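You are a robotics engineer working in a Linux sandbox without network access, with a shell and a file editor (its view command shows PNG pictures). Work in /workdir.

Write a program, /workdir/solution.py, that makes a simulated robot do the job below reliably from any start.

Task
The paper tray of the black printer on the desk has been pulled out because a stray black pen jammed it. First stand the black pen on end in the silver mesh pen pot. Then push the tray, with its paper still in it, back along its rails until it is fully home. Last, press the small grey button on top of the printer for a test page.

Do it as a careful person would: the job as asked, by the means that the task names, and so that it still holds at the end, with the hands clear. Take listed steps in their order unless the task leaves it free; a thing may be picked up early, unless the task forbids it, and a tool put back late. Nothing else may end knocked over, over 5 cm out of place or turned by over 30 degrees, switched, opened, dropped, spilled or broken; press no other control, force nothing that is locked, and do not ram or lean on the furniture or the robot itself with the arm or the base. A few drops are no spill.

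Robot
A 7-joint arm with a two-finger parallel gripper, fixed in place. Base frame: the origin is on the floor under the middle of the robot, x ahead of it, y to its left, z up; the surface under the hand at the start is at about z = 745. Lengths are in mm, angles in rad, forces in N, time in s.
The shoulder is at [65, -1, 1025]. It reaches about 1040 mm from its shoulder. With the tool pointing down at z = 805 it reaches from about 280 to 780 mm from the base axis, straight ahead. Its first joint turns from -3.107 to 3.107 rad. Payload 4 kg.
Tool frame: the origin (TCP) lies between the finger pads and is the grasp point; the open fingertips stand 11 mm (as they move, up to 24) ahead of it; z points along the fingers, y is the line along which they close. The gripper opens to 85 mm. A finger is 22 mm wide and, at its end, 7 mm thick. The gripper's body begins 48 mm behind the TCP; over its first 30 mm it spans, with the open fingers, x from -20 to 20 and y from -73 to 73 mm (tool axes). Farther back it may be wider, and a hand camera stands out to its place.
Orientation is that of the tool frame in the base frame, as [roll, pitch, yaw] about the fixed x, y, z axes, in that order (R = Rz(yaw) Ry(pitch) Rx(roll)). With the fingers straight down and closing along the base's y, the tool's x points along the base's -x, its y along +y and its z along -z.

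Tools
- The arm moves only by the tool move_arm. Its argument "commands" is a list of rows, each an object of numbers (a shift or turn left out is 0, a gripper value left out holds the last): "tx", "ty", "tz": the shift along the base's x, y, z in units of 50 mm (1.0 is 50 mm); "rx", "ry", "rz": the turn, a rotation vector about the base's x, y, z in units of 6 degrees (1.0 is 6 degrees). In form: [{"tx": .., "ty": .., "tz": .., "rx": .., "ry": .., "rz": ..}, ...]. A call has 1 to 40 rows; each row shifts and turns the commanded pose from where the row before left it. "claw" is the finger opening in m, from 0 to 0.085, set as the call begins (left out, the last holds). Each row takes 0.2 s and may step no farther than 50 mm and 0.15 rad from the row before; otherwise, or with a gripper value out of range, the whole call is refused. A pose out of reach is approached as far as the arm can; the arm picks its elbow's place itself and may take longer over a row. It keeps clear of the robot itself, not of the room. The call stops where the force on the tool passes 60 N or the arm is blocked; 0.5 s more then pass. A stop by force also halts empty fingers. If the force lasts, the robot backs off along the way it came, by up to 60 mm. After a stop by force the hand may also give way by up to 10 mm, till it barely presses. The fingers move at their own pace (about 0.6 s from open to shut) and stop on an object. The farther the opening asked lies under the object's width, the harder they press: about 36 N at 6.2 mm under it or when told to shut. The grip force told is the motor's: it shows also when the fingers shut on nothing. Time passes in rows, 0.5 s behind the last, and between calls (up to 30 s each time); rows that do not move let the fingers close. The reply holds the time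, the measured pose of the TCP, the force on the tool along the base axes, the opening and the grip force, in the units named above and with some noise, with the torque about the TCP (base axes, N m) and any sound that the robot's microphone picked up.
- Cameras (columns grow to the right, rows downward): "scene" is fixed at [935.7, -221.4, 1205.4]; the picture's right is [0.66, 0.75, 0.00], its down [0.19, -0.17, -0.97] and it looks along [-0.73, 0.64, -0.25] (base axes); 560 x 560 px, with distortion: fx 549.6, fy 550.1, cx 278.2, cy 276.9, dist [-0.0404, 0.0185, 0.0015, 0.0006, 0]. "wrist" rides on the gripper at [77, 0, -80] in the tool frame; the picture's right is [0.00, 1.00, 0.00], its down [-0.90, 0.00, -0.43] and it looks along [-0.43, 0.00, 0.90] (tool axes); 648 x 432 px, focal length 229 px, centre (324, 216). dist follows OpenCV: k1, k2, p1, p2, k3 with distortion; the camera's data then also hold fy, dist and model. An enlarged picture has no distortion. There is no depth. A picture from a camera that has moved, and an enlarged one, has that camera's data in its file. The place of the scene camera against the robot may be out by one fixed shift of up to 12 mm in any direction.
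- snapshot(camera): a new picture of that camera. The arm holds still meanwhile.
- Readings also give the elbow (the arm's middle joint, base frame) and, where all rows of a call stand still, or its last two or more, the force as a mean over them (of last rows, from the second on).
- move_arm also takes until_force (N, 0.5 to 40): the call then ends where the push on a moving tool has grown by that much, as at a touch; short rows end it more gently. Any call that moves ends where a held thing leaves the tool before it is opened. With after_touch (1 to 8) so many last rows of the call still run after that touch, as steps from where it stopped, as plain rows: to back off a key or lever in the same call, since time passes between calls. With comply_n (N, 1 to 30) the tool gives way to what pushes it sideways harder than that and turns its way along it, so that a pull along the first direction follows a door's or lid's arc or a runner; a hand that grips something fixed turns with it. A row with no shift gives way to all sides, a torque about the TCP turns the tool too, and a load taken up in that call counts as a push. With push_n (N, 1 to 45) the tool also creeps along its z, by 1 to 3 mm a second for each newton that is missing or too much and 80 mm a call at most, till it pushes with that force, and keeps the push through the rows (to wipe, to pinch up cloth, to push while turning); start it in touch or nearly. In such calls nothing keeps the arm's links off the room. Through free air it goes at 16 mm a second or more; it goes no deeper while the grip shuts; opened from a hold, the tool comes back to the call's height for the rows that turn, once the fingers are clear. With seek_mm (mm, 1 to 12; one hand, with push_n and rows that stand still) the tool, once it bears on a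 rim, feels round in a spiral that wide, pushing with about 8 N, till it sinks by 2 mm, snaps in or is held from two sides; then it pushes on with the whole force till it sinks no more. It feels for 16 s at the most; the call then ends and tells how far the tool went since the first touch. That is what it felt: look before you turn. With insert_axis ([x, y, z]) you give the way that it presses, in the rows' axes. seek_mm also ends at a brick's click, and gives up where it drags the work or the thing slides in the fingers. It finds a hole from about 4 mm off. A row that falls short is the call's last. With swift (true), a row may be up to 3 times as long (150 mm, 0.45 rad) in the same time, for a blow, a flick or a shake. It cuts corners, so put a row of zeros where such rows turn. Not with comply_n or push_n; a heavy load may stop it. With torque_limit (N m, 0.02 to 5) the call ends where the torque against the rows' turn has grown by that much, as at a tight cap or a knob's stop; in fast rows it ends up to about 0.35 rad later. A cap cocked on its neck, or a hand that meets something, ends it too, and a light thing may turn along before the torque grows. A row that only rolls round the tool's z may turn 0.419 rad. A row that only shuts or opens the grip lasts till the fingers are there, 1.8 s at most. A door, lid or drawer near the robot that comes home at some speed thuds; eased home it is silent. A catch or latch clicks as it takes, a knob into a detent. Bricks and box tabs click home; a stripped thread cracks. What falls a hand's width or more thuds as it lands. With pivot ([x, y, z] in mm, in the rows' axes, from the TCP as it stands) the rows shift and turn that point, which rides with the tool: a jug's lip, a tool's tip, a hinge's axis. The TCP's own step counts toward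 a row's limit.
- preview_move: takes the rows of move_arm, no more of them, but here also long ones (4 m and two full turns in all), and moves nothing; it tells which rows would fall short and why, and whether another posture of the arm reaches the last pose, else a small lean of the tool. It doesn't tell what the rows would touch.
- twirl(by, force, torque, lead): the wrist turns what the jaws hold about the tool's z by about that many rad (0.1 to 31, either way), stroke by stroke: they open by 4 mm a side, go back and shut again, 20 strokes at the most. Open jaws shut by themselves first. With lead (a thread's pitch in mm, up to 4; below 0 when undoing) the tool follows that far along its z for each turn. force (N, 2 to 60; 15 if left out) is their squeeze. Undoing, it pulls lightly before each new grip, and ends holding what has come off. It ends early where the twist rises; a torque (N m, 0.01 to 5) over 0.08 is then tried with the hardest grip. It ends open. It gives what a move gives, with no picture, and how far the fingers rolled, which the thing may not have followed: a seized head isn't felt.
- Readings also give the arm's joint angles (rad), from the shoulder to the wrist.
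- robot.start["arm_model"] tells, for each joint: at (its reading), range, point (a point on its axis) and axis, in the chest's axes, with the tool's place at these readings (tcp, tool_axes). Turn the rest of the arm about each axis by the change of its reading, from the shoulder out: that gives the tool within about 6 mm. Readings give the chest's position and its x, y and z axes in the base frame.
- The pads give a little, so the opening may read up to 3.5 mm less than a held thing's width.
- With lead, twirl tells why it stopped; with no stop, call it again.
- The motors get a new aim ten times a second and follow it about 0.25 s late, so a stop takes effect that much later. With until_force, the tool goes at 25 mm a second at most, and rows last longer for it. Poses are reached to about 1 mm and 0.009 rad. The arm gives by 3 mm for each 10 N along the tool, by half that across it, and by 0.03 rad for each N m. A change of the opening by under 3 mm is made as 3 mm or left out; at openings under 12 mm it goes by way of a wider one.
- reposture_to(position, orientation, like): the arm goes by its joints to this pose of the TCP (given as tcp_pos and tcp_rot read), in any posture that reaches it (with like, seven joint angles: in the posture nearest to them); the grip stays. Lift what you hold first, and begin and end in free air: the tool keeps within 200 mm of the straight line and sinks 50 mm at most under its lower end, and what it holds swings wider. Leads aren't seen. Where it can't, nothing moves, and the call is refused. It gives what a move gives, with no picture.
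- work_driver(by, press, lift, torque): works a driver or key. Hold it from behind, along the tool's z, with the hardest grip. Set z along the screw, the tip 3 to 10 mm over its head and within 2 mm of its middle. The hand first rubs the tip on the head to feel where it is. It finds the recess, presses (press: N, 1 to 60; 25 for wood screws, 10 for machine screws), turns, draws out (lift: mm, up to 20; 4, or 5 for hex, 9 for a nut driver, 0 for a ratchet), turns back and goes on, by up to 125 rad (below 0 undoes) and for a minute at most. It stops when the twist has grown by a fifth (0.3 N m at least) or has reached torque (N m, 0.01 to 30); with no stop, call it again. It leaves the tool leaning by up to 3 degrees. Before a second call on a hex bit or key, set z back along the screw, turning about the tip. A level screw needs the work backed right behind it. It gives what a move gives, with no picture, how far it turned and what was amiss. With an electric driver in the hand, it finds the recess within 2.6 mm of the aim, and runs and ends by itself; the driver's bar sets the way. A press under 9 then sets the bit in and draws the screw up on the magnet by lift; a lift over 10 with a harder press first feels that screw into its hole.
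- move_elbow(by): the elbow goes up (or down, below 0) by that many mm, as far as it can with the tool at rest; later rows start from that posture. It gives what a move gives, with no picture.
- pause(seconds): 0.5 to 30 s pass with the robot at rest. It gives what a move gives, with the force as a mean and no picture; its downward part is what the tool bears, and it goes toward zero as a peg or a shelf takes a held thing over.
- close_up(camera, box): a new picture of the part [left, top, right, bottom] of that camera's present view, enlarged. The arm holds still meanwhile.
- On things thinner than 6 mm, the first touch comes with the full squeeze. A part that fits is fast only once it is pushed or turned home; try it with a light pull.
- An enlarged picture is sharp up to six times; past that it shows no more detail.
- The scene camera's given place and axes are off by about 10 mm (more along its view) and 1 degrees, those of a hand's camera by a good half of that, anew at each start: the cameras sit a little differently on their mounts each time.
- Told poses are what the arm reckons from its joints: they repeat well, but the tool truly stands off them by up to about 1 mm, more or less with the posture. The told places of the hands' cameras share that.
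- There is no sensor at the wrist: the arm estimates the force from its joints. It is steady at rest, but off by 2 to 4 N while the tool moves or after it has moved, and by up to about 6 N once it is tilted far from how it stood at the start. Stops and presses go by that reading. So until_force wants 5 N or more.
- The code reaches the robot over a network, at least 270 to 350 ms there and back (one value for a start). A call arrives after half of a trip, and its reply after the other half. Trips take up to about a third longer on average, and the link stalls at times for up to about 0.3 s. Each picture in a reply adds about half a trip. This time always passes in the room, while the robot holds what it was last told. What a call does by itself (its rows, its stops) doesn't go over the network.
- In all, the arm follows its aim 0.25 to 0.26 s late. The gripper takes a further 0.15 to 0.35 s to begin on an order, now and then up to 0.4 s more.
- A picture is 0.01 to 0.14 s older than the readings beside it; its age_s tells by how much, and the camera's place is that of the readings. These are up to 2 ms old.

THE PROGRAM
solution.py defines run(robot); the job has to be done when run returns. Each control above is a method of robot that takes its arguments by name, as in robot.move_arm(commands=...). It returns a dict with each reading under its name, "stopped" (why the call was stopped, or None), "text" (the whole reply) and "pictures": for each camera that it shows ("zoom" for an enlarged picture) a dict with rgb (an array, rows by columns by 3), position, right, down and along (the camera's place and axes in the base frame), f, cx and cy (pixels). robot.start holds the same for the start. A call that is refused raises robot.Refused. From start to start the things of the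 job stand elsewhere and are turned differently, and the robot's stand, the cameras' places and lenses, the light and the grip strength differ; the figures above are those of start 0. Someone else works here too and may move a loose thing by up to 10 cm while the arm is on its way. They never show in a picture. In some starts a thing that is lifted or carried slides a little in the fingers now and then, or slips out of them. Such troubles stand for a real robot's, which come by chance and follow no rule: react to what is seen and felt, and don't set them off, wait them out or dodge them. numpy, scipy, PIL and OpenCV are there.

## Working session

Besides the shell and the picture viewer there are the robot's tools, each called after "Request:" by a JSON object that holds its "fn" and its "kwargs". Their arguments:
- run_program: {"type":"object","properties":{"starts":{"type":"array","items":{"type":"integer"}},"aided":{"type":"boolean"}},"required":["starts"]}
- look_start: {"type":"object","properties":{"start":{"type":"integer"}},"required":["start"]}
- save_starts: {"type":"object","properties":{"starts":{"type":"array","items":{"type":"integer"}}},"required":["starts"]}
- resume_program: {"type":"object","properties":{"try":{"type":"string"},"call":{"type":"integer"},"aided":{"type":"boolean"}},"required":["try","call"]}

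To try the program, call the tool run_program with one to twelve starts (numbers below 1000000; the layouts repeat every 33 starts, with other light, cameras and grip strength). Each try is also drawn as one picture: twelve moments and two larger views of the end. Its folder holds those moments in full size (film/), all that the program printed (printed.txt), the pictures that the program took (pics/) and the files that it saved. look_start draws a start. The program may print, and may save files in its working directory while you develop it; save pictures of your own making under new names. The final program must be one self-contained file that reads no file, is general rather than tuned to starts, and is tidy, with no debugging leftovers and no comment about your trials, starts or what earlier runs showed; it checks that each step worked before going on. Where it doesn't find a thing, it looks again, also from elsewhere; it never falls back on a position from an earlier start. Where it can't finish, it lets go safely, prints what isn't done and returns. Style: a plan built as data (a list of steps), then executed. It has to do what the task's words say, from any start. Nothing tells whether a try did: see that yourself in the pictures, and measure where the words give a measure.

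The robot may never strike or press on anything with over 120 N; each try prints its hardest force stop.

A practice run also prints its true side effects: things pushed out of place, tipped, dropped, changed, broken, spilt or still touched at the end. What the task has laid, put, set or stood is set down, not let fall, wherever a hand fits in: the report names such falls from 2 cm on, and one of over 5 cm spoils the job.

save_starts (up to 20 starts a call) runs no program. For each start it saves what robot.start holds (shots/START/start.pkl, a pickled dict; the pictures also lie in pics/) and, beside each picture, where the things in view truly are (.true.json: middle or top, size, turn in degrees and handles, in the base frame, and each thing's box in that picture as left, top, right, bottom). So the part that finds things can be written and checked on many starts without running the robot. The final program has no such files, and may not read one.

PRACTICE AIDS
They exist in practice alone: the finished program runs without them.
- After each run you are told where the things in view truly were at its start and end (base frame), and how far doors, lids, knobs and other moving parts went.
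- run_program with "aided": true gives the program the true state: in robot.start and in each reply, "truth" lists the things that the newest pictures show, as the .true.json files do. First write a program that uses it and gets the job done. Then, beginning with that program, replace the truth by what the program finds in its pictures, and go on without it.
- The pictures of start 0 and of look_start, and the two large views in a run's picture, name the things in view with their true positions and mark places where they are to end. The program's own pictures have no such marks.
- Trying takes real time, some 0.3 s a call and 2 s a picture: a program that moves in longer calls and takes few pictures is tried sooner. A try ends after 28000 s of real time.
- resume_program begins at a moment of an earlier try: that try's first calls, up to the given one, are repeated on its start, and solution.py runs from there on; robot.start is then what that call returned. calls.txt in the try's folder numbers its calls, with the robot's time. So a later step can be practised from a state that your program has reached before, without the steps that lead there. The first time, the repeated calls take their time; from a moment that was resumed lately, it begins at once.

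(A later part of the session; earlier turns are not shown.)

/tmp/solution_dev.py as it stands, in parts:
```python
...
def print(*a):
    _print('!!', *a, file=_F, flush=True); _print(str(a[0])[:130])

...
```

View /workdir/ends_041.png

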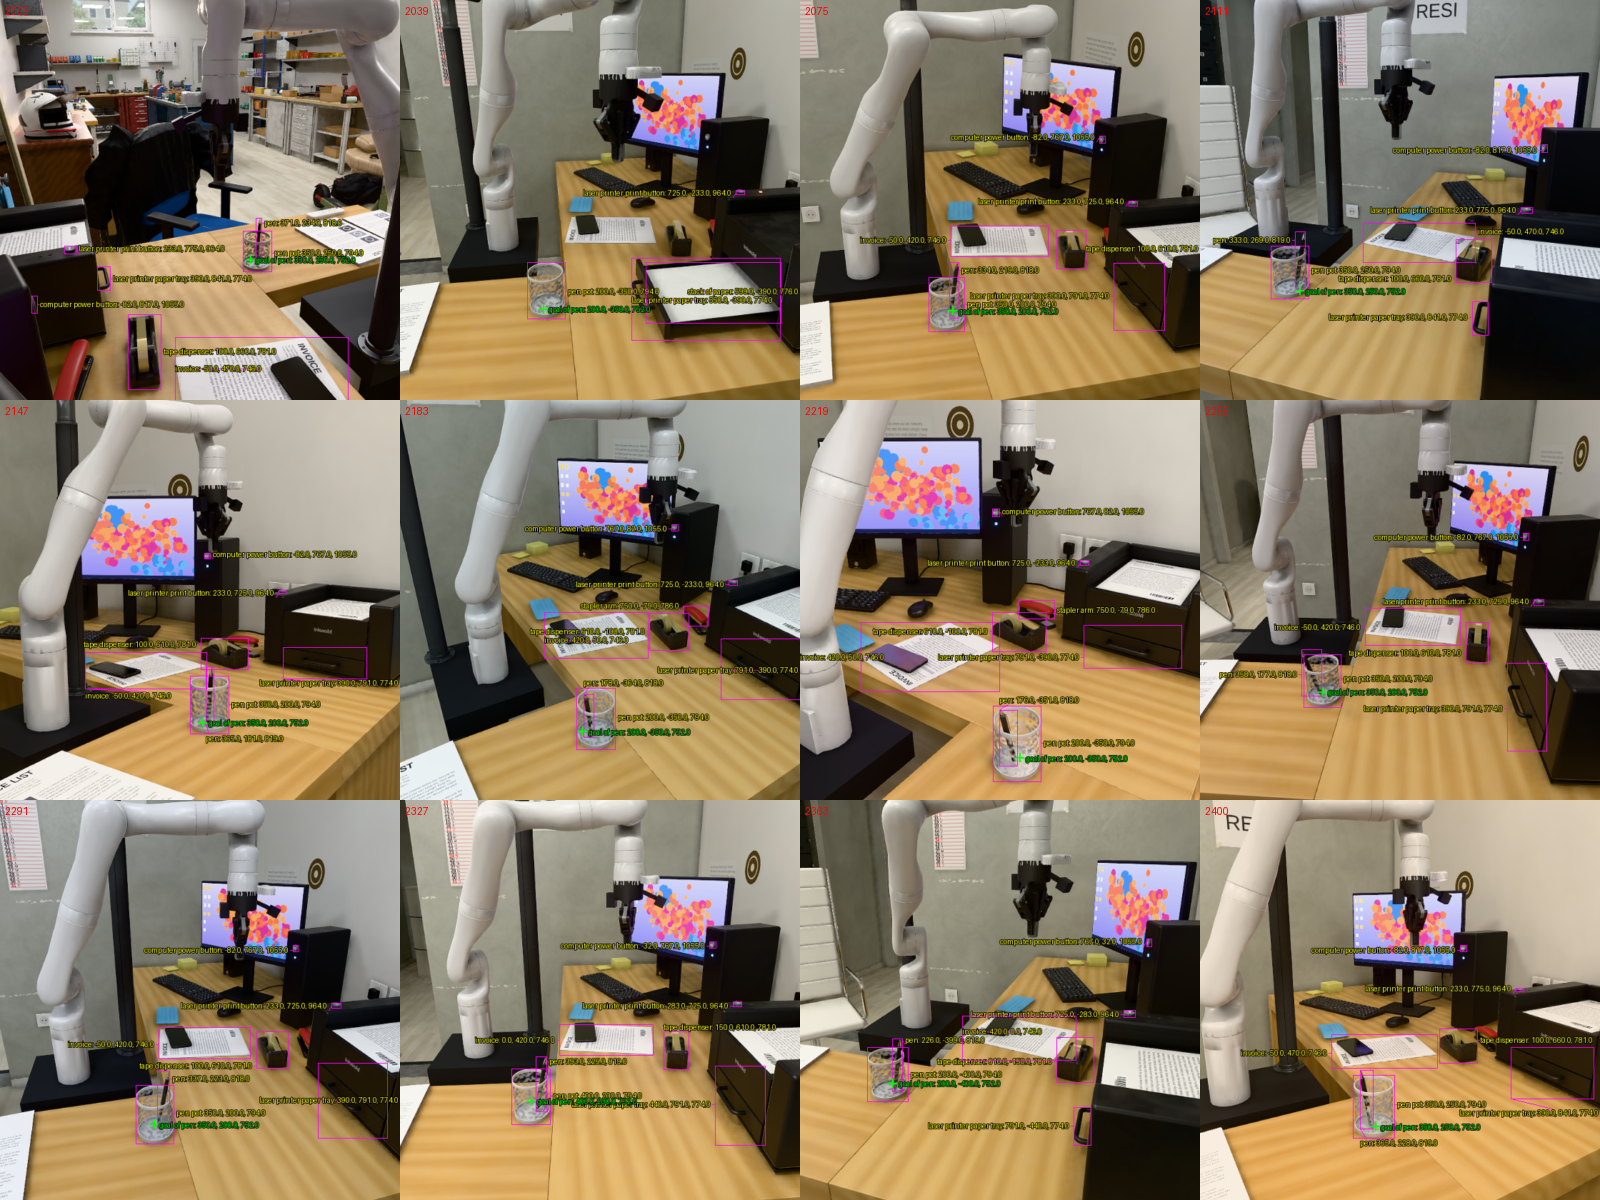

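Request:
{"fn": "run_program", "kwargs": {"starts": [3003,3037,3072,3106,3141,3175,3210,3244,3279,3313,3348], "aided": false}}

```text
start 3003: the program ran to its end; ended at 171 s after 79 calls; force stops 0; side effects: none; picture: runs/043_start3003/film.png
truly, at the start (base frame, mm): pen middle [455.0, 566.0, 787.0], turned -11.0 degrees; pen pot middle [450.0, 200.0, 794.0], turned 90.0 degrees; laser printer paper tray middle [490.0, 571.0, 774.0], slid to 220.0 (shut 0.0, open 246.0); laser printer print button middle [333.0, 725.0, 964.0], slid to -0.0 (shut 0.0, open 3.0)
truly, at the end (base frame, mm): pen middle [441.0, 224.0, 818.0], turned -78.0 degrees; pen pot middle [450.0, 200.0, 794.0], turned 90.0 degrees; laser printer paper tray middle [490.0, 791.0, 774.0], slid to 0.0 (shut 0.0, open 246.0); laser printer print button middle [333.0, 725.0, 964.0], slid to -0.0 (shut 0.0, open 3.0); computer power button middle [18.0, 767.0, 1055.0], slid to -0.0 (shut 0.0, open 3.0); tape dispenser middle [200.0, 610.0, 781.0], turned 170.0 degrees; invoice middle [50.0, 420.0, 746.0], turned 170.0 degrees; mobile phone middle [5.0, 342.0, 751.0], turned 90.0 degrees
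truly, parts that move: laser printer paper tray slides from 0 (shut) to 246 (open) mm: 220 at the start, -0 to 220 on the way, 0 at the end; laser printer print button slides from 0 (shut) to 3 (open) mm: -0 at the start, -0 to 3 on the way, -0 at the end; stapler arm turns from 0 (shut) to 9 (open) degrees: -0 at the start, -0 to -0 on the way, -0 at the end; computer power button slides from 0 (shut) to 3 (open) mm: -0 at the start, -0 to -0 on the way, -0 at the end
The job is done.

start 3037: the program ran to its end; ended at 167 s after 80 calls; force stops 0; side effects: none; picture: runs/043_start3037/film.png
truly, at the start (base frame, mm): pen middle [425.0, 581.0, 787.0], turned 165.0 degrees; pen pot middle [350.0, 200.0, 794.0], turned 90.0 degrees; laser printer paper tray middle [390.0, 571.0, 774.0], slid to 220.0 (shut 0.0, open 246.0); laser printer print button middle [233.0, 725.0, 964.0], slid to -0.0 (shut 0.0, open 3.0); invoice middle [-50.0, 420.0, 746.0], turned 170.0 degrees; mobile phone middle [-95.0, 342.0, 751.0], turned 90.0 degrees; tape dispenser middle [100.0, 610.0, 781.0], turned 170.0 degrees
truly, at the end (base frame, mm): pen middle [328.0, 216.0, 819.0], turned 145.0 degrees; pen pot middle [350.0, 200.0, 794.0], turned 90.0 degrees; laser printer paper tray middle [390.0, 791.0, 774.0], slid to 0.0 (shut 0.0, open 246.0); laser printer print button middle [233.0, 725.0, 964.0], slid to -0.0 (shut 0.0, open 3.0); tape dispenser middle [100.0, 610.0, 781.0], turned 170.0 degrees; computer power button middle [-82.0, 767.0, 1055.0], slid to -0.0 (shut 0.0, open 3.0); invoice middle [-50.0, 420.0, 746.0], turned 170.0 degrees
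truly, parts that move: laser printer paper tray slides from 0 (shut) to 246 (open) mm: 220 at the start, -0 to 220 on the way, 0 at the end; laser printer print button slides from 0 (shut) to 3 (open) mm: -0 at the start, -0 to 3 on the way, -0 at the end; stapler arm turns from 0 (shut) to 9 (open) degrees: -0 at the start, -0 to -0 on the way, -0 at the end; computer power button slides from 0 (shut) to 3 (open) mm: -0 at the start, -0 to -0 on the way, -0 at the end
Could not pick up the pen: the arm stopped in row 7: the held thing left the tool.
The job is done.

start 3072: the program ran to its end; ended at 142 s after 65 calls; force stops 0; side effects: none; picture: runs/043_start3072/film.png
truly, at the start (base frame, mm): pen middle [360.0, 592.0, 787.0], turned -79.0 degrees; pen pot middle [350.0, 200.0, 794.0], turned 90.0 degrees; laser printer paper tray middle [390.0, 571.0, 774.0], slid to 220.0 (shut 0.0, open 246.0); laser printer print button middle [233.0, 725.0, 964.0], slid to -0.0 (shut 0.0, open 3.0)
truly, at the end (base frame, mm): pen middle [366.0, 179.0, 819.0], turned -46.0 degrees; pen pot middle [350.0, 200.0, 794.0], turned 90.0 degrees; laser printer paper tray middle [390.0, 791.0, 774.0], slid to 0.0 (shut 0.0, open 246.0); laser printer print button middle [233.0, 725.0, 964.0], slid to -0.0 (shut 0.0, open 3.0); tape dispenser middle [100.0, 610.0, 781.0], turned 170.0 degrees; computer power button middle [-82.0, 767.0, 1055.0], slid to -0.0 (shut 0.0, open 3.0); invoice middle [-50.0, 420.0, 746.0], turned 170.0 degrees
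truly, parts that move: laser printer paper tray slides from 0 (shut) to 246 (open) mm: 220 at the start, -0 to 220 on the way, 0 at the end; laser printer print button slides from 0 (shut) to 3 (open) mm: -0 at the start, -0 to 2.8 on the way, -0 at the end; stapler arm turns from 0 (shut) to 9 (open) degrees: -0 at the start, -0 to -0 on the way, -0 at the end; computer power button slides from 0 (shut) to 3 (open) mm: -0 at the start, -0 to -0 on the way, -0 at the end
The job is done.

start 3106: the program ran to its end; ended at 395 s after 186 calls; force stops 0; side effects: none; picture: runs/043_start3106/film.png
truly, at the start (base frame, mm): pen middle [422.0, 567.0, 787.0], turned -27.0 degrees; pen pot middle [350.0, 250.0, 794.0], turned 90.0 degrees; laser printer paper tray middle [390.0, 621.0, 774.0], slid to 220.0 (shut 0.0, open 246.0); laser printer print button middle [233.0, 775.0, 964.0], slid to -0.0 (shut 0.0, open 3.0); mobile phone middle [-95.0, 392.0, 751.0], turned 90.0 degrees; invoice middle [-50.0, 470.0, 746.0], turned 170.0 degrees
truly, at the end (base frame, mm): pen middle [347.0, 256.0, 808.0], turned 130.0 degrees; pen pot middle [350.0, 250.0, 794.0], turned 90.0 degrees; laser printer paper tray middle [390.0, 841.0, 774.0], slid to 0.0 (shut 0.0, open 246.0); laser printer print button middle [233.0, 775.0, 964.0], slid to -0.0 (shut 0.0, open 3.0); tape dispenser middle [100.0, 660.0, 781.0], turned 170.0 degrees; invoice middle [-50.0, 470.0, 746.0], turned 170.0 degrees; computer power button middle [-82.0, 817.0, 1055.0], slid to -0.0 (shut 0.0, open 3.0)
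truly, parts that move: laser printer paper tray slides from 0 (shut) to 246 (open) mm: 220 at the start, -0 to 220.2 on the way, 0 at the end; laser printer print button slides from 0 (shut) to 3 (open) mm: -0 at the start, -0 to 3 on the way, -0 at the end; stapler arm turns from 0 (shut) to 9 (open) degrees: -0 at the start, -0 to -0 on the way, -0 at the end; computer power button slides from 0 (shut) to 3 (open) mm: -0 at the start, -0 to -0 on the way, -0 at the end
Could not pick up the pen: the fingers missed the pen.
Could not pick up the pen: the pen had to be freed first.
Could not carry the pen to the pot: the arm stopped in row 30: the held thing left the tool.
Could not pick up the pen: the pen had to be freed first.
Could not carry the pen to the pot: the arm stopped in row 27: the held thing left the tool.
Could not carry the pen to the pot: the arm stopped in row 27: the held thing left the tool.
Could not stand the pen on the pot's floor: the pen did not reach the pot's floor.
Could not carry the pen to the pot: the pen is not held as it was grasped.
The job is done.

start 3141: the program ran to its end; ended at 142 s after 64 calls; force stops 0; side effects: none; picture: runs/043_start3141/film.png
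truly, at the start (base frame, mm): pen middle [536.0, -404.0, 787.0], turned -50.0 degrees; pen pot middle [200.0, -400.0, 794.0], turned 0.0 degrees; laser printer paper tray middle [571.0, -440.0, 774.0], slid to 220.0 (shut 0.0, open 246.0); laser printer print button middle [725.0, -283.0, 964.0], slid to -0.0 (shut 0.0, open 3.0); computer power button middle [767.0, 32.0, 1055.0], slid to -0.0 (shut 0.0, open 3.0); invoice middle [420.0, 0.0, 746.0], turned 80.0 degrees; mobile phone middle [342.0, 45.0, 751.0], turned 0.0 degrees; computer mouse middle [590.0, 200.0, 764.0], turned -70.0 degrees; face mask middle [340.0, 250.0, 750.0], turned 80.0 degrees; tape dispenser middle [610.0, -150.0, 781.0], turned 80.0 degrees
truly, at the end (base frame, mm): pen middle [224.0, -398.0, 818.0], turned -176.0 degrees; pen pot middle [200.0, -400.0, 794.0], turned 0.0 degrees; laser printer paper tray middle [791.0, -440.0, 774.0], slid to 0.0 (shut 0.0, open 246.0); laser printer print button middle [725.0, -283.0, 964.0], slid to -0.0 (shut 0.0, open 3.0); computer power button middle [767.0, 32.0, 1055.0], slid to -0.0 (shut 0.0, open 3.0); tape dispenser middle [610.0, -150.0, 781.0], turned 80.0 degrees; invoice middle [420.0, 0.0, 746.0], turned 80.0 degrees; stapler arm middle [750.0, -129.0, 786.0], turned to -0.0 degrees (shut 0.0, open 9.0)
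truly, parts that move: laser printer paper tray slides from 0 (shut) to 246 (open) mm: 220 at the start, -0 to 220 on the way, 0 at the end; laser printer print button slides from 0 (shut) to 3 (open) mm: -0 at the start, -0 to 3 on the way, -0 at the end; computer power button slides from 0 (shut) to 3 (open) mm: -0 at the start, -0 to -0 on the way, -0 at the end; stapler arm turns from 0 (shut) to 9 (open) degrees: -0 at the start, -0 to -0 on the way, -0 at the end
The job is done.

start 3175: the program ran to its end; ended at 164 s after 74 calls; force stops 0; side effects: none; picture: runs/043_start3175/film.png
truly, at the start (base frame, mm): pen middle [555.0, -414.0, 787.0], turned -102.0 degrees; pen pot middle [200.0, -350.0, 794.0], turned 0.0 degrees; laser printer paper tray middle [571.0, -390.0, 774.0], slid to 220.0 (shut 0.0, open 246.0); laser printer print button middle [725.0, -233.0, 964.0], slid to -0.0 (shut 0.0, open 3.0)
truly, at the end (base frame, mm): pen middle [172.0, -350.0, 819.0], turned 169.0 degrees; pen pot middle [200.0, -350.0, 794.0], turned 0.0 degrees; laser printer paper tray middle [791.0, -390.0, 774.0], slid to 0.0 (shut 0.0, open 246.0); laser printer print button middle [725.0, -233.0, 964.0], slid to -0.0 (shut 0.0, open 3.0); tape dispenser middle [610.0, -100.0, 781.0], turned 80.0 degrees; stapler arm middle [750.0, -79.0, 786.0], turned to -0.0 degrees (shut 0.0, open 9.0); invoice middle [420.0, 50.0, 746.0], turned 80.0 degrees
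truly, parts that move: laser printer paper tray slides from 0 (shut) to 246 (open) mm: 220 at the start, -0 to 220 on the way, 0 at the end; laser printer print button slides from 0 (shut) to 3 (open) mm: -0 at the start, -0 to 3 on the way, -0 at the end; stapler arm turns from 0 (shut) to 9 (open) degrees: -0 at the start, -0 to -0 on the way, -0 at the end; computer power button slides from 0 (shut) to 3 (open) mm: -0 at the start, -0 to -0 on the way, -0 at the end
The job is done.

start 3210: the program ran to its end; ended at 176 s after 81 calls; force stops 0; side effects: none; picture: runs/043_start3210/film.png
truly, at the start (base frame, mm): pen middle [428.0, 494.0, 787.0], turned -164.0 degrees; pen pot middle [350.0, 200.0, 794.0], turned 90.0 degrees; laser printer paper tray middle [390.0, 571.0, 774.0], slid to 220.0 (shut 0.0, open 246.0); laser printer print button middle [233.0, 725.0, 964.0], slid to -0.0 (shut 0.0, open 3.0)
truly, at the end (base frame, mm): pen middle [338.0, 223.0, 819.0], turned 116.0 degrees; pen pot middle [350.0, 200.0, 794.0], turned 90.0 degrees; laser printer paper tray middle [390.0, 791.0, 774.0], slid to 0.0 (shut 0.0, open 246.0); laser printer print button middle [233.0, 725.0, 964.0], slid to -0.0 (shut 0.0, open 3.0); tape dispenser middle [100.0, 610.0, 781.0], turned 170.0 degrees; computer power button middle [-82.0, 767.0, 1055.0], slid to -0.0 (shut 0.0, open 3.0); invoice middle [-50.0, 420.0, 746.0], turned 170.0 degrees
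truly, parts that move: laser printer paper tray slides from 0 (shut) to 246 (open) mm: 220 at the start, -0 to 220 on the way, 0 at the end; laser printer print button slides from 0 (shut) to 3 (open) mm: -0 at the start, -0 to 3 on the way, -0 at the end; stapler arm turns from 0 (shut) to 9 (open) degrees: -0 at the start, -0 to -0 on the way, -0 at the end; computer power button slides from 0 (shut) to 3 (open) mm: -0 at the start, -0 to -0 on the way, -0 at the end
Could not pick up the pen: the fingers missed the pen.
The job is done.

start 3244: the program ran to its end; ended at 153 s after 73 calls; force stops 0; side effects: none; picture: runs/043_start3244/film.png
truly, at the start (base frame, mm): pen middle [443.0, 602.0, 787.0], turned 137.0 degrees; pen pot middle [350.0, 200.0, 794.0], turned 90.0 degrees; laser printer paper tray middle [390.0, 571.0, 774.0], slid to 220.0 (shut 0.0, open 246.0); laser printer print button middle [233.0, 725.0, 964.0], slid to -0.0 (shut 0.0, open 3.0)
truly, at the end (base frame, mm): pen middle [367.0, 182.0, 818.0], turned 125.0 degrees; pen pot middle [350.0, 200.0, 794.0], turned 90.0 degrees; laser printer paper tray middle [390.0, 791.0, 774.0], slid to 0.0 (shut 0.0, open 246.0); laser printer print button middle [233.0, 725.0, 964.0], slid to -0.0 (shut 0.0, open 3.0); tape dispenser middle [100.0, 610.0, 781.0], turned 170.0 degrees; computer power button middle [-82.0, 767.0, 1055.0], slid to -0.0 (shut 0.0, open 3.0); invoice middle [-50.0, 420.0, 746.0], turned 170.0 degrees
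truly, parts that move: laser printer paper tray slides from 0 (shut) to 246 (open) mm: 220 at the start, -0 to 220 on the way, 0 at the end; laser printer print button slides from 0 (shut) to 3 (open) mm: -0 at the start, -0 to 3 on the way, -0 at the end; stapler arm turns from 0 (shut) to 9 (open) degrees: -0 at the start, -0 to -0 on the way, -0 at the end; computer power button slides from 0 (shut) to 3 (open) mm: -0 at the start, -0 to -0 on the way, -0 at the end
The job is done.

start 3279: the program ran to its end; ended at 197 s after 90 calls; force stops 0; side effects: none; picture: runs/043_start3279/film.png
truly, at the start (base frame, mm): pen middle [447.0, 517.0, 787.0], turned -40.0 degrees; pen pot middle [400.0, 200.0, 794.0], turned 90.0 degrees; laser printer paper tray middle [440.0, 571.0, 774.0], slid to 220.0 (shut 0.0, open 246.0); laser printer print button middle [283.0, 725.0, 964.0], slid to -0.0 (shut 0.0, open 3.0)
truly, at the end (base frame, mm): pen middle [415.0, 180.0, 818.0], turned -49.0 degrees; pen pot middle [400.0, 200.0, 794.0], turned 90.0 degrees; laser printer paper tray middle [440.0, 791.0, 774.0], slid to 0.0 (shut 0.0, open 246.0); laser printer print button middle [283.0, 725.0, 964.0], slid to -0.0 (shut 0.0, open 3.0); tape dispenser middle [150.0, 610.0, 781.0], turned 170.0 degrees; computer power button middle [-32.0, 767.0, 1055.0], slid to -0.0 (shut 0.0, open 3.0); invoice middle [0.0, 420.0, 746.0], turned 170.0 degrees
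truly, parts that move: laser printer paper tray slides from 0 (shut) to 246 (open) mm: 220 at the start, -0 to 220.1 on the way, 0 at the end; laser printer print button slides from 0 (shut) to 3 (open) mm: -0 at the start, -0 to 3 on the way, -0 at the end; stapler arm turns from 0 (shut) to 9 (open) degrees: -0 at the start, -0 to -0 on the way, -0 at the end; computer power button slides from 0 (shut) to 3 (open) mm: -0 at the start, -0 to -0 on the way, -0 at the end
Could not carry the pen to the pot: the arm stopped in row 12: the held thing left the tool.
The job is done.

start 3313: the program ran to its end; ended at 162 s after 75 calls; force stops 0; side effects: none; picture: runs/043_start3313/film.png
truly, at the start (base frame, mm): pen middle [440.0, 577.0, 787.0], turned 118.0 degrees; pen pot middle [450.0, 200.0, 794.0], turned 90.0 degrees; laser printer paper tray middle [490.0, 571.0, 774.0], slid to 220.0 (shut 0.0, open 246.0); laser printer print button middle [333.0, 725.0, 964.0], slid to -0.0 (shut 0.0, open 3.0); computer power button middle [18.0, 767.0, 1055.0], slid to -0.0 (shut 0.0, open 3.0); mobile phone middle [5.0, 342.0, 751.0], turned 90.0 degrees; invoice middle [50.0, 420.0, 746.0], turned 170.0 degrees
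truly, at the end (base frame, mm): pen middle [465.0, 179.0, 819.0], turned 146.0 degrees; pen pot middle [450.0, 200.0, 794.0], turned 90.0 degrees; laser printer paper tray middle [490.0, 791.0, 774.0], slid to 0.0 (shut 0.0, open 246.0); laser printer print button middle [333.0, 725.0, 964.0], slid to -0.0 (shut 0.0, open 3.0); computer power button middle [18.0, 767.0, 1055.0], slid to -0.0 (shut 0.0, open 3.0); tape dispenser middle [200.0, 610.0, 781.0], turned 170.0 degrees; invoice middle [50.0, 420.0, 746.0], turned 170.0 degrees; mobile phone middle [5.0, 342.0, 751.0], turned 90.0 degrees
truly, parts that move: laser printer paper tray slides from 0 (shut) to 246 (open) mm: 220 at the start, -0 to 220 on the way, 0 at the end; laser printer print button slides from 0 (shut) to 3 (open) mm: -0 at the start, -0 to 3 on the way, -0 at the end; computer power button slides from 0 (shut) to 3 (open) mm: -0 at the start, -0 to -0 on the way, -0 at the end; stapler arm turns from 0 (shut) to 9 (open) degrees: -0 at the start, -0 to -0 on the way, -0 at the end
The job is done.

start 3348: the program ran to its end; ended at 139 s after 65 calls; force stops 0; side effects: none; picture: runs/043_start3348/film.png
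truly, at the start (base frame, mm): pen middle [465.0, 584.0, 787.0], turned -128.0 degrees; pen pot middle [400.0, 250.0, 794.0], turned 90.0 degrees; laser printer paper tray middle [440.0, 621.0, 774.0], slid to 220.0 (shut 0.0, open 246.0); laser printer print button middle [283.0, 775.0, 964.0], slid to -0.0 (shut 0.0, open 3.0)
truly, at the end (base frame, mm): pen middle [398.0, 274.0, 818.0], turned 104.0 degrees; pen pot middle [400.0, 250.0, 794.0], turned 90.0 degrees; laser printer paper tray middle [440.0, 841.0, 774.0], slid to 0.0 (shut 0.0, open 246.0); laser printer print button middle [283.0, 775.0, 964.0], slid to -0.0 (shut 0.0, open 3.0); tape dispenser middle [150.0, 660.0, 781.0], turned 170.0 degrees; invoice middle [0.0, 470.0, 746.0], turned 170.0 degrees; computer power button middle [-32.0, 817.0, 1055.0], slid to -0.0 (shut 0.0, open 3.0); mobile phone middle [-45.0, 392.0, 751.0], turned 90.0 degrees
truly, parts that move: laser printer paper tray slides from 0 (shut) to 246 (open) mm: 220 at the start, -0 to 220 on the way, 0 at the end; laser printer print button slides from 0 (shut) to 3 (open) mm: -0 at the start, -0 to 3 on the way, -0 at the end; stapler arm turns from 0 (shut) to 9 (open) degrees: -0 at the start, -0 to -0 on the way, -0 at the end; computer power button slides from 0 (shut) to 3 (open) mm: -0 at the start, -0 to -0 on the way, -0 at the end
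The job is done.
```

```bash
cd /workdir && cmp solution.py final_v3.py && cmp solution.py runs/043_start3003/solution.py && echo "solution.py is the final build"; ls runs | tail -3; ls runs/043_start3106/film; ls runs/043_start3106/pics/*.png | tail -5; tail -32 runs/043_start3106/calls.txt | tr '\n' ';'
```

```text
solution.py is the final build
043_start3279
043_start3313
043_start3348
00_0s.png
01_19s.png
02_51s.png
03_71s.png
04_94s.png
05_124s.png
06_145s.png
07_187s.png
08_223s.png
09_265s.png
10_342s.png
11_395s.png
runs/043_start3106/pics/189_wrist.png
runs/043_start3106/pics/191_wrist.png
runs/043_start3106/pics/197_wrist.png
runs/043_start3106/pics/201_wrist.png
runs/043_start3106/pics/213_wrist.png
155 324.8 s move_arm;156 325.2 s snapshot;157 328.8 s move_arm;158 329.2 s snapshot;159 331.0 s move_arm;160 332.3 s move_arm;161 334.4 s move_arm;162 334.8 s preview_move;163 337.8 s move_arm;164 338.2 s snapshot;165 338.9 s preview_move;166 342.1 s move_arm;167 342.6 s snapshot;168 343.4 s preview_move;169 352.2 s move_arm;170 353.3 s move_arm;171 362.2 s move_arm;172 364.1 s move_arm;173 368.5 s move_arm;174 370.0 s move_arm;175 371.1 s move_arm;176 371.6 s preview_move;177 378.7 s move_arm;178 379.1 s snapshot;179 379.7 s preview_move;180 381.9 s move_arm;181 383.4 s move_arm;182 388.1 s move_arm;183 389.8 s move_arm;184 390.9 s move_arm;185 391.3 s preview_move;186 394.6 s move_arm;
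```

View /workdir/runs/043_start3106/film.png

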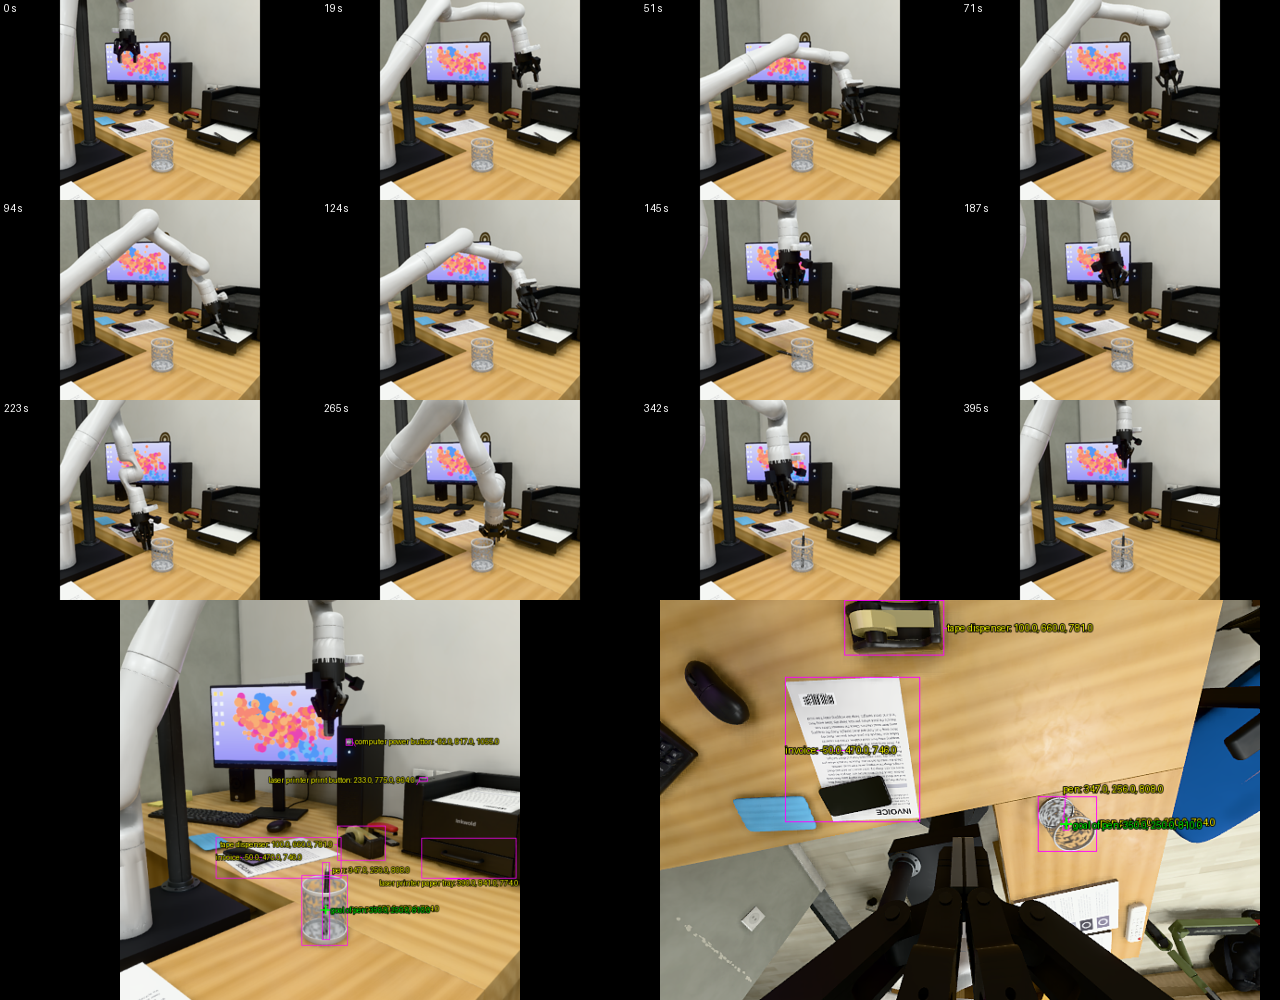

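Request:
{"fn": "run_program", "kwargs": {"starts": [4009,4044,4078,4113,4147,4183,4218,4252,4287,4321], "aided": false}}

```text
start 4009: the program ran to its end; ended at 234 s after 110 calls; force stops 0; side effects: none; picture: runs/044_start4009/film.png
truly, at the start (base frame, mm): pen middle [591.0, -493.0, 787.0], turned -16.0 degrees; pen pot middle [200.0, -400.0, 794.0], turned 0.0 degrees; laser printer paper tray middle [571.0, -440.0, 774.0], slid to 220.0 (shut 0.0, open 246.0); laser printer print button middle [725.0, -283.0, 964.0], slid to -0.0 (shut 0.0, open 3.0)
truly, at the end (base frame, mm): pen middle [178.0, -397.0, 818.0], turned -15.0 degrees; pen pot middle [200.0, -400.0, 794.0], turned 0.0 degrees; laser printer paper tray middle [791.0, -440.0, 774.0], slid to 0.0 (shut 0.0, open 246.0); laser printer print button middle [725.0, -283.0, 964.0], slid to -0.0 (shut 0.0, open 3.0); tape dispenser middle [610.0, -150.0, 781.0], turned 80.0 degrees; invoice middle [420.0, 0.0, 746.0], turned 80.0 degrees; stapler arm middle [750.0, -129.0, 786.0], turned to -0.0 degrees (shut 0.0, open 9.0)
truly, parts that move: laser printer paper tray slides from 0 (shut) to 246 (open) mm: 220 at the start, -0 to 220 on the way, 0 at the end; laser printer print button slides from 0 (shut) to 3 (open) mm: -0 at the start, -0 to 3 on the way, -0 at the end; stapler arm turns from 0 (shut) to 9 (open) degrees: -0 at the start, -0 to -0 on the way, -0 at the end
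Could not pick up the pen: the fingers missed the pen.
Could not carry the pen to the pot: the pen has shifted in the fingers.
Could not stand the pen on the pot's floor: the pen did not reach the pot's floor.
Could not carry the pen to the pot: the pen is not held as it was grasped.
The job is done.

start 4044: the program ran to its end; ended at 214 s after 107 calls; force stops 0; side effects: none; picture: runs/044_start4044/film.png
truly, at the start (base frame, mm): pen middle [688.0, -440.0, 787.0], turned -122.0 degrees; pen pot middle [250.0, -400.0, 794.0], turned 0.0 degrees; laser printer paper tray middle [621.0, -440.0, 774.0], slid to 220.0 (shut 0.0, open 246.0); laser printer print button middle [775.0, -283.0, 964.0], slid to -0.0 (shut 0.0, open 3.0)
truly, at the end (base frame, mm): pen middle [250.0, -409.0, 808.0], turned 145.0 degrees; pen pot middle [250.0, -400.0, 794.0], turned 0.0 degrees; laser printer paper tray middle [841.0, -440.0, 774.0], slid to 0.0 (shut 0.0, open 246.0); laser printer print button middle [775.0, -283.0, 964.0], slid to -0.0 (shut 0.0, open 3.0); computer power button middle [817.0, 32.0, 1055.0], slid to -0.0 (shut 0.0, open 3.0); tape dispenser middle [660.0, -150.0, 781.0], turned 80.0 degrees; invoice middle [470.0, 0.0, 746.0], turned 80.0 degrees; mobile phone middle [392.0, 45.0, 751.0], turned 0.0 degrees
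truly, parts that move: laser printer paper tray slides from 0 (shut) to 246 (open) mm: 220 at the start, -0 to 221.2 on the way, 0 at the end; laser printer print button slides from 0 (shut) to 3 (open) mm: -0 at the start, -0 to 3 on the way, -0 at the end; stapler arm turns from 0 (shut) to 9 (open) degrees: -0 at the start, -0 to -0 on the way, -0 at the end; computer power button slides from 0 (shut) to 3 (open) mm: -0 at the start, -0 to -0 on the way, -0 at the end
Could not pick up the pen: the pen had to be freed first.
Could not pick up the pen: the pen had to be freed first.
Could not carry the pen to the pot: the arm stopped in row 6: the held thing left the tool.
Could not stand the pen on the pot's floor: the pen did not reach the pot's floor.
Could not carry the pen to the pot: the pen is not held as it was grasped.
The job is done.

start 4078: the program ran to its end; ended at 158 s after 76 calls; force stops 0; side effects: none; picture: runs/044_start4078/film.png
truly, at the start (base frame, mm): pen middle [548.0, 563.0, 787.0], turned 116.0 degrees; pen pot middle [450.0, 200.0, 794.0], turned 90.0 degrees; laser printer paper tray middle [490.0, 571.0, 774.0], slid to 220.0 (shut 0.0, open 246.0); laser printer print button middle [333.0, 725.0, 964.0], slid to -0.0 (shut 0.0, open 3.0); invoice middle [50.0, 420.0, 746.0], turned 170.0 degrees; mobile phone middle [5.0, 342.0, 751.0], turned 90.0 degrees; tape dispenser middle [200.0, 610.0, 781.0], turned 170.0 degrees; computer power button middle [18.0, 767.0, 1055.0], slid to -0.0 (shut 0.0, open 3.0)
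truly, at the end (base frame, mm): pen middle [463.0, 180.0, 818.0], turned 122.0 degrees; pen pot middle [450.0, 200.0, 794.0], turned 90.0 degrees; laser printer paper tray middle [490.0, 791.0, 774.0], slid to 0.0 (shut 0.0, open 246.0); laser printer print button middle [333.0, 725.0, 964.0], slid to -0.0 (shut 0.0, open 3.0); computer power button middle [18.0, 767.0, 1055.0], slid to -0.0 (shut 0.0, open 3.0); tape dispenser middle [200.0, 610.0, 781.0], turned 170.0 degrees; invoice middle [50.0, 420.0, 746.0], turned 170.0 degrees; mobile phone middle [5.0, 342.0, 751.0], turned 90.0 degrees
truly, parts that move: laser printer paper tray slides from 0 (shut) to 246 (open) mm: 220 at the start, -0 to 220 on the way, 0 at the end; laser printer print button slides from 0 (shut) to 3 (open) mm: -0 at the start, -0 to 3 on the way, -0 at the end; computer power button slides from 0 (shut) to 3 (open) mm: -0 at the start, -0 to -0 on the way, -0 at the end; stapler arm turns from 0 (shut) to 9 (open) degrees: -0 at the start, -0 to -0 on the way, -0 at the end
The job is done.

start 4113: the program ran to its end; ended at 163 s after 76 calls; force stops 0; side effects: none; picture: runs/044_start4113/film.png
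truly, at the start (base frame, mm): pen middle [640.0, -360.0, 787.0], turned 54.0 degrees; pen pot middle [250.0, -350.0, 794.0], turned 0.0 degrees; laser printer paper tray middle [621.0, -390.0, 774.0], slid to 220.0 (shut 0.0, open 246.0); laser printer print button middle [775.0, -233.0, 964.0], slid to -0.0 (shut 0.0, open 3.0); mobile phone middle [392.0, 95.0, 751.0], turned 0.0 degrees
truly, at the end (base frame, mm): pen middle [227.0, -364.0, 819.0], turned 43.0 degrees; pen pot middle [250.0, -350.0, 794.0], turned 0.0 degrees; laser printer paper tray middle [841.0, -390.0, 774.0], slid to 0.0 (shut 0.0, open 246.0); laser printer print button middle [775.0, -233.0, 964.0], slid to -0.0 (shut 0.0, open 3.0); tape dispenser middle [660.0, -100.0, 781.0], turned 80.0 degrees; computer power button middle [817.0, 82.0, 1055.0], slid to -0.0 (shut 0.0, open 3.0); invoice middle [470.0, 50.0, 746.0], turned 80.0 degrees; stapler arm middle [800.0, -79.0, 786.0], turned to -0.0 degrees (shut 0.0, open 9.0)
truly, parts that move: laser printer paper tray slides from 0 (shut) to 246 (open) mm: 220 at the start, -0 to 220 on the way, 0 at the end; laser printer print button slides from 0 (shut) to 3 (open) mm: -0 at the start, -0 to 3 on the way, -0 at the end; stapler arm turns from 0 (shut) to 9 (open) degrees: -0 at the start, -0 to -0 on the way, -0 at the end; computer power button slides from 0 (shut) to 3 (open) mm: -0 at the start, -0 to -0 on the way, -0 at the end
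The job is done.

start 4147: the program ran to its end; ended at 148 s after 71 calls; force stops 0; side effects: none; picture: runs/044_start4147/film.png
truly, at the start (base frame, mm): pen middle [366.0, 606.0, 787.0], turned 112.0 degrees; pen pot middle [350.0, 200.0, 794.0], turned 90.0 degrees; laser printer paper tray middle [390.0, 571.0, 774.0], slid to 220.0 (shut 0.0, open 246.0); laser printer print button middle [233.0, 725.0, 964.0], slid to -0.0 (shut 0.0, open 3.0)
truly, at the end (base frame, mm): pen middle [366.0, 181.0, 819.0], turned 125.0 degrees; pen pot middle [350.0, 200.0, 794.0], turned 90.0 degrees; laser printer paper tray middle [390.0, 791.0, 774.0], slid to 0.0 (shut 0.0, open 246.0); laser printer print button middle [233.0, 725.0, 964.0], slid to -0.0 (shut 0.0, open 3.0); tape dispenser middle [100.0, 610.0, 781.0], turned 170.0 degrees; computer power button middle [-82.0, 767.0, 1055.0], slid to -0.0 (shut 0.0, open 3.0); invoice middle [-50.0, 420.0, 746.0], turned 170.0 degrees
truly, parts that move: laser printer paper tray slides from 0 (shut) to 246 (open) mm: 220 at the start, -0 to 220 on the way, 0 at the end; laser printer print button slides from 0 (shut) to 3 (open) mm: -0 at the start, -0 to 3 on the way, -0 at the end; stapler arm turns from 0 (shut) to 9 (open) degrees: -0 at the start, -0 to -0 on the way, -0 at the end; computer power button slides from 0 (shut) to 3 (open) mm: -0 at the start, -0 to -0 on the way, -0 at the end
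The job is done.

start 4183: the program ran to its end; ended at 138 s after 64 calls; force stops 0; side effects: none; picture: runs/044_start4183/film.png
truly, at the start (base frame, mm): pen middle [419.0, 565.0, 787.0], turned -35.0 degrees; pen pot middle [350.0, 200.0, 794.0], turned 90.0 degrees; laser printer paper tray middle [390.0, 571.0, 774.0], slid to 220.0 (shut 0.0, open 246.0); laser printer print button middle [233.0, 725.0, 964.0], slid to -0.0 (shut 0.0, open 3.0); mobile phone middle [-95.0, 342.0, 751.0], turned 90.0 degrees; invoice middle [-50.0, 420.0, 746.0], turned 170.0 degrees; computer power button middle [-82.0, 767.0, 1055.0], slid to -0.0 (shut 0.0, open 3.0); face mask middle [-300.0, 340.0, 750.0], turned 170.0 degrees
truly, at the end (base frame, mm): pen middle [360.0, 176.0, 819.0], turned -68.0 degrees; pen pot middle [350.0, 200.0, 794.0], turned 90.0 degrees; laser printer paper tray middle [390.0, 791.0, 774.0], slid to 0.0 (shut 0.0, open 246.0); laser printer print button middle [233.0, 725.0, 964.0], slid to -0.0 (shut 0.0, open 3.0); tape dispenser middle [100.0, 610.0, 781.0], turned 170.0 degrees; computer power button middle [-82.0, 767.0, 1055.0], slid to -0.0 (shut 0.0, open 3.0); invoice middle [-50.0, 420.0, 746.0], turned 170.0 degrees
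truly, parts that move: laser printer paper tray slides from 0 (shut) to 246 (open) mm: 220 at the start, -0 to 220 on the way, 0 at the end; laser printer print button slides from 0 (shut) to 3 (open) mm: -0 at the start, -0 to 3 on the way, -0 at the end; computer power button slides from 0 (shut) to 3 (open) mm: -0 at the start, -0 to -0 on the way, -0 at the end; stapler arm turns from 0 (shut) to 9 (open) degrees: -0 at the start, -0 to -0 on the way, -0 at the end
The job is done.

start 4218: the program ran to its end; ended at 147 s after 69 calls; force stops 0; side effects: none; picture: runs/044_start4218/film.png
truly, at the start (base frame, mm): pen middle [429.0, 609.0, 787.0], turned -26.0 degrees; pen pot middle [400.0, 200.0, 794.0], turned 90.0 degrees; laser printer paper tray middle [440.0, 571.0, 774.0], slid to 220.0 (shut 0.0, open 246.0); laser printer print button middle [283.0, 725.0, 964.0], slid to -0.0 (shut 0.0, open 3.0)
truly, at the end (base frame, mm): pen middle [410.0, 177.0, 819.0], turned -65.0 degrees; pen pot middle [400.0, 200.0, 794.0], turned 90.0 degrees; laser printer paper tray middle [440.0, 791.0, 774.0], slid to 0.0 (shut 0.0, open 246.0); laser printer print button middle [283.0, 725.0, 964.0], slid to -0.0 (shut 0.0, open 3.0); tape dispenser middle [150.0, 610.0, 781.0], turned 170.0 degrees; computer power button middle [-32.0, 767.0, 1055.0], slid to -0.0 (shut 0.0, open 3.0); invoice middle [0.0, 420.0, 746.0], turned 170.0 degrees
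truly, parts that move: laser printer paper tray slides from 0 (shut) to 246 (open) mm: 220 at the start, -0 to 220 on the way, 0 at the end; laser printer print button slides from 0 (shut) to 3 (open) mm: -0 at the start, -0 to 3 on the way, -0 at the end; stapler arm turns from 0 (shut) to 9 (open) degrees: -0 at the start, -0 to -0 on the way, -0 at the end; computer power button slides from 0 (shut) to 3 (open) mm: -0 at the start, -0 to -0 on the way, -0 at the end
The job is done.

start 4252: the program ran to its end; ended at 138 s after 64 calls; force stops 0; side effects: none; picture: runs/044_start4252/film.png
truly, at the start (base frame, mm): pen middle [341.0, 547.0, 787.0], turned -104.0 degrees; pen pot middle [350.0, 200.0, 794.0], turned 90.0 degrees; laser printer paper tray middle [390.0, 571.0, 774.0], slid to 220.0 (shut 0.0, open 246.0); laser printer print button middle [233.0, 725.0, 964.0], slid to -0.0 (shut 0.0, open 3.0); invoice middle [-50.0, 420.0, 746.0], turned 170.0 degrees
truly, at the end (base frame, mm): pen middle [363.0, 179.0, 818.0], turned -52.0 degrees; pen pot middle [350.0, 200.0, 794.0], turned 90.0 degrees; laser printer paper tray middle [390.0, 791.0, 774.0], slid to 0.0 (shut 0.0, open 246.0); laser printer print button middle [233.0, 725.0, 964.0], slid to -0.0 (shut 0.0, open 3.0); tape dispenser middle [100.0, 610.0, 781.0], turned 170.0 degrees; computer power button middle [-82.0, 767.0, 1055.0], slid to -0.0 (shut 0.0, open 3.0); invoice middle [-50.0, 420.0, 746.0], turned 170.0 degrees
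truly, parts that move: laser printer paper tray slides from 0 (shut) to 246 (open) mm: 220 at the start, -0 to 220 on the way, 0 at the end; laser printer print button slides from 0 (shut) to 3 (open) mm: -0 at the start, -0 to 3 on the way, -0 at the end; stapler arm turns from 0 (shut) to 9 (open) degrees: -0 at the start, -0 to -0 on the way, -0 at the end; computer power button slides from 0 (shut) to 3 (open) mm: -0 at the start, -0 to -0 on the way, -0 at the end
The job is done.

start 4287: the program ran to its end; ended at 167 s after 75 calls; force stops 0; side effects: none; picture: runs/044_start4287/film.png
truly, at the start (base frame, mm): pen middle [502.0, 552.0, 787.0], turned 85.0 degrees; pen pot middle [400.0, 200.0, 794.0], turned 90.0 degrees; laser printer paper tray middle [440.0, 571.0, 774.0], slid to 220.0 (shut 0.0, open 246.0); laser printer print button middle [283.0, 725.0, 964.0], slid to -0.0 (shut 0.0, open 3.0)
truly, at the end (base frame, mm): pen middle [412.0, 180.0, 818.0], turned 115.0 degrees; pen pot middle [400.0, 200.0, 794.0], turned 90.0 degrees; laser printer paper tray middle [440.0, 791.0, 774.0], slid to 0.0 (shut 0.0, open 246.0); laser printer print button middle [283.0, 725.0, 964.0], slid to -0.0 (shut 0.0, open 3.0); tape dispenser middle [150.0, 610.0, 781.0], turned 170.0 degrees; invoice middle [0.0, 420.0, 746.0], turned 170.0 degrees
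truly, parts that move: laser printer paper tray slides from 0 (shut) to 246 (open) mm: 220 at the start, -0 to 220 on the way, 0 at the end; laser printer print button slides from 0 (shut) to 3 (open) mm: -0 at the start, -0 to 3 on the way, -0 at the end; stapler arm turns from 0 (shut) to 9 (open) degrees: -0 at the start, -0 to -0 on the way, -0 at the end
The job is done.

start 4321: the program ran to its end; ended at 279 s after 128 calls; force stops 0; side effects: none; picture: runs/044_start4321/film.png
truly, at the start (base frame, mm): pen middle [389.0, 534.0, 787.0], turned -45.0 degrees; pen pot middle [350.0, 200.0, 794.0], turned 90.0 degrees; laser printer paper tray middle [390.0, 571.0, 774.0], slid to 220.0 (shut 0.0, open 246.0); laser printer print button middle [233.0, 725.0, 964.0], slid to -0.0 (shut 0.0, open 3.0)
truly, at the end (base frame, mm): pen middle [332.0, 217.0, 818.0], turned -39.0 degrees; pen pot middle [350.0, 200.0, 794.0], turned 90.0 degrees; laser printer paper tray middle [390.0, 791.0, 774.0], slid to 0.0 (shut 0.0, open 246.0); laser printer print button middle [233.0, 725.0, 964.0], slid to -0.0 (shut 0.0, open 3.0); tape dispenser middle [100.0, 610.0, 781.0], turned 170.0 degrees; computer power button middle [-82.0, 767.0, 1055.0], slid to -0.0 (shut 0.0, open 3.0); invoice middle [-50.0, 420.0, 746.0], turned 170.0 degrees
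truly, parts that move: laser printer paper tray slides from 0 (shut) to 246 (open) mm: 220 at the start, -0 to 220 on the way, 0 at the end; laser printer print button slides from 0 (shut) to 3 (open) mm: -0 at the start, -0 to 3 on the way, -0 at the end; stapler arm turns from 0 (shut) to 9 (open) degrees: -0 at the start, -0 to -0 on the way, -0 at the end; computer power button slides from 0 (shut) to 3 (open) mm: -0 at the start, -0 to -0 on the way, -0 at the end
Could not pick up the pen: the arm stopped in row 10: the held thing left the tool.
Could not carry the pen to the pot: the arm stopped in row 19: the held thing left the tool.
Could not carry the pen to the pot: the pen has shifted in the fingers.
The job is done.
```

```bash
cd /workdir && python - <<'EOF'
from PIL import Image, ImageDraw
import glob
fs=sorted(glob.glob('runs/04[34]_*/film.png'))
sheet=Image.new('RGB',(7*270,3*270))
for i,f in enumerate(fs):
    last=sorted(glob.glob(f.replace('film.png','film/*.png')))[-1]
    im=Image.open(last).convert('RGB').resize((270,270),Image.LANCZOS)
    ImageDraw.Draw(im).text((5,5),f.split('start')[1][:4],fill=(255,0,0))
    sheet.paste(im,((i%7)*270,(i//7)*270))
sheet.save('ends_043_044.png')
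for f in sorted(glob.glob('runs/04[134]_*/printed.txt')):
    t=open(f).read()
    c=[t.count(k) for k in ('left the tool','shifted in','did not reach','not held as','missed the pen','freed first')]
    if any(c): print(f.split('start')[1][:4], dict((k,v) for k,v in zip(('lost','shift','lower','notheld','missed','freed'),c) if v))
EOF
for s in 041_start2147 043_start3106 044_start4009 044_start4044; do echo "== $s"; tail -36 runs/$s/calls.txt | head -20 | awk '{printf "%s %s %s; ", $1,$2,substr($4,1,4)} END {print ""}'; done
cmp solution.py final_v3.py && echo final
```

```text
2003 {'missed': 1}
2039 {'lost': 1, 'freed': 1}
2111 {'missed': 1, 'freed': 1}
2147 {'lower': 1, 'notheld': 1}
2219 {'lost': 2, 'missed': 1}
2255 {'freed': 1}
2363 {'lost': 1}
2400 {'lost': 6, 'freed': 1}
3037 {'lost': 1}
3106 {'lost': 3, 'lower': 1, 'notheld': 1, 'missed': 1, 'freed': 2}
3210 {'missed': 1}
3279 {'lost': 1}
4009 {'shift': 1, 'lower': 1, 'notheld': 1, 'missed': 1}
4044 {'lost': 1, 'lower': 1, 'notheld': 1, 'freed': 2}
4321 {'lost': 2, 'shift': 1}
== 041_start2147
33 54.3 move; 34 56.5 move; 35 57.0 prev; 36 64.0 move; 37 64.3 snap; 38 67.7 move; 39 68.0 snap; 40 70.6 move; 41 72.0 move; 42 74.2 move; 43 74.5 prev; 44 78.1 move; 45 78.4 snap; 46 79.0 prev; 47 82.2 move; 48 82.6 snap; 49 83.2 prev; 50 91.2 move; 51 92.2 move; 52 101.0 move; 
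== 043_start3106
151 313.0 move; 152 315.2 move; 153 315.7 prev; 154 323.8 move; 155 324.8 move; 156 325.2 snap; 157 328.8 move; 158 329.2 snap; 159 331.0 move; 160 332.3 move; 161 334.4 move; 162 334.8 prev; 163 337.8 move; 164 338.2 snap; 165 338.9 prev; 166 342.1 move; 167 342.6 snap; 168 343.4 prev; 169 352.2 move; 170 353.3 move; 
== 044_start4009
75 148.8 move; 76 149.9 move; 77 152.2 move; 78 154.4 move; 79 154.9 prev; 80 161.0 move; 81 161.4 snap; 82 164.9 move; 83 165.3 snap; 84 169.1 move; 85 170.8 move; 86 173.4 move; 87 173.8 prev; 88 177.6 move; 89 178.0 snap; 90 178.7 prev; 91 182.1 move; 92 182.5 snap; 93 183.2 prev; 94 191.1 move; 
== 044_start4044
72 133.7 snap; 73 135.6 move; 74 140.3 move; 75 141.3 move; 76 143.3 move; 77 145.9 move; 78 146.4 prev; 79 152.9 move; 80 153.3 snap; 81 155.3 move; 82 155.7 snap; 83 157.0 move; 84 159.0 move; 85 159.4 prev; 86 164.0 move; 87 164.4 snap; 88 165.0 prev; 89 168.2 move; 90 168.6 snap; 91 169.2 prev; 
final
```

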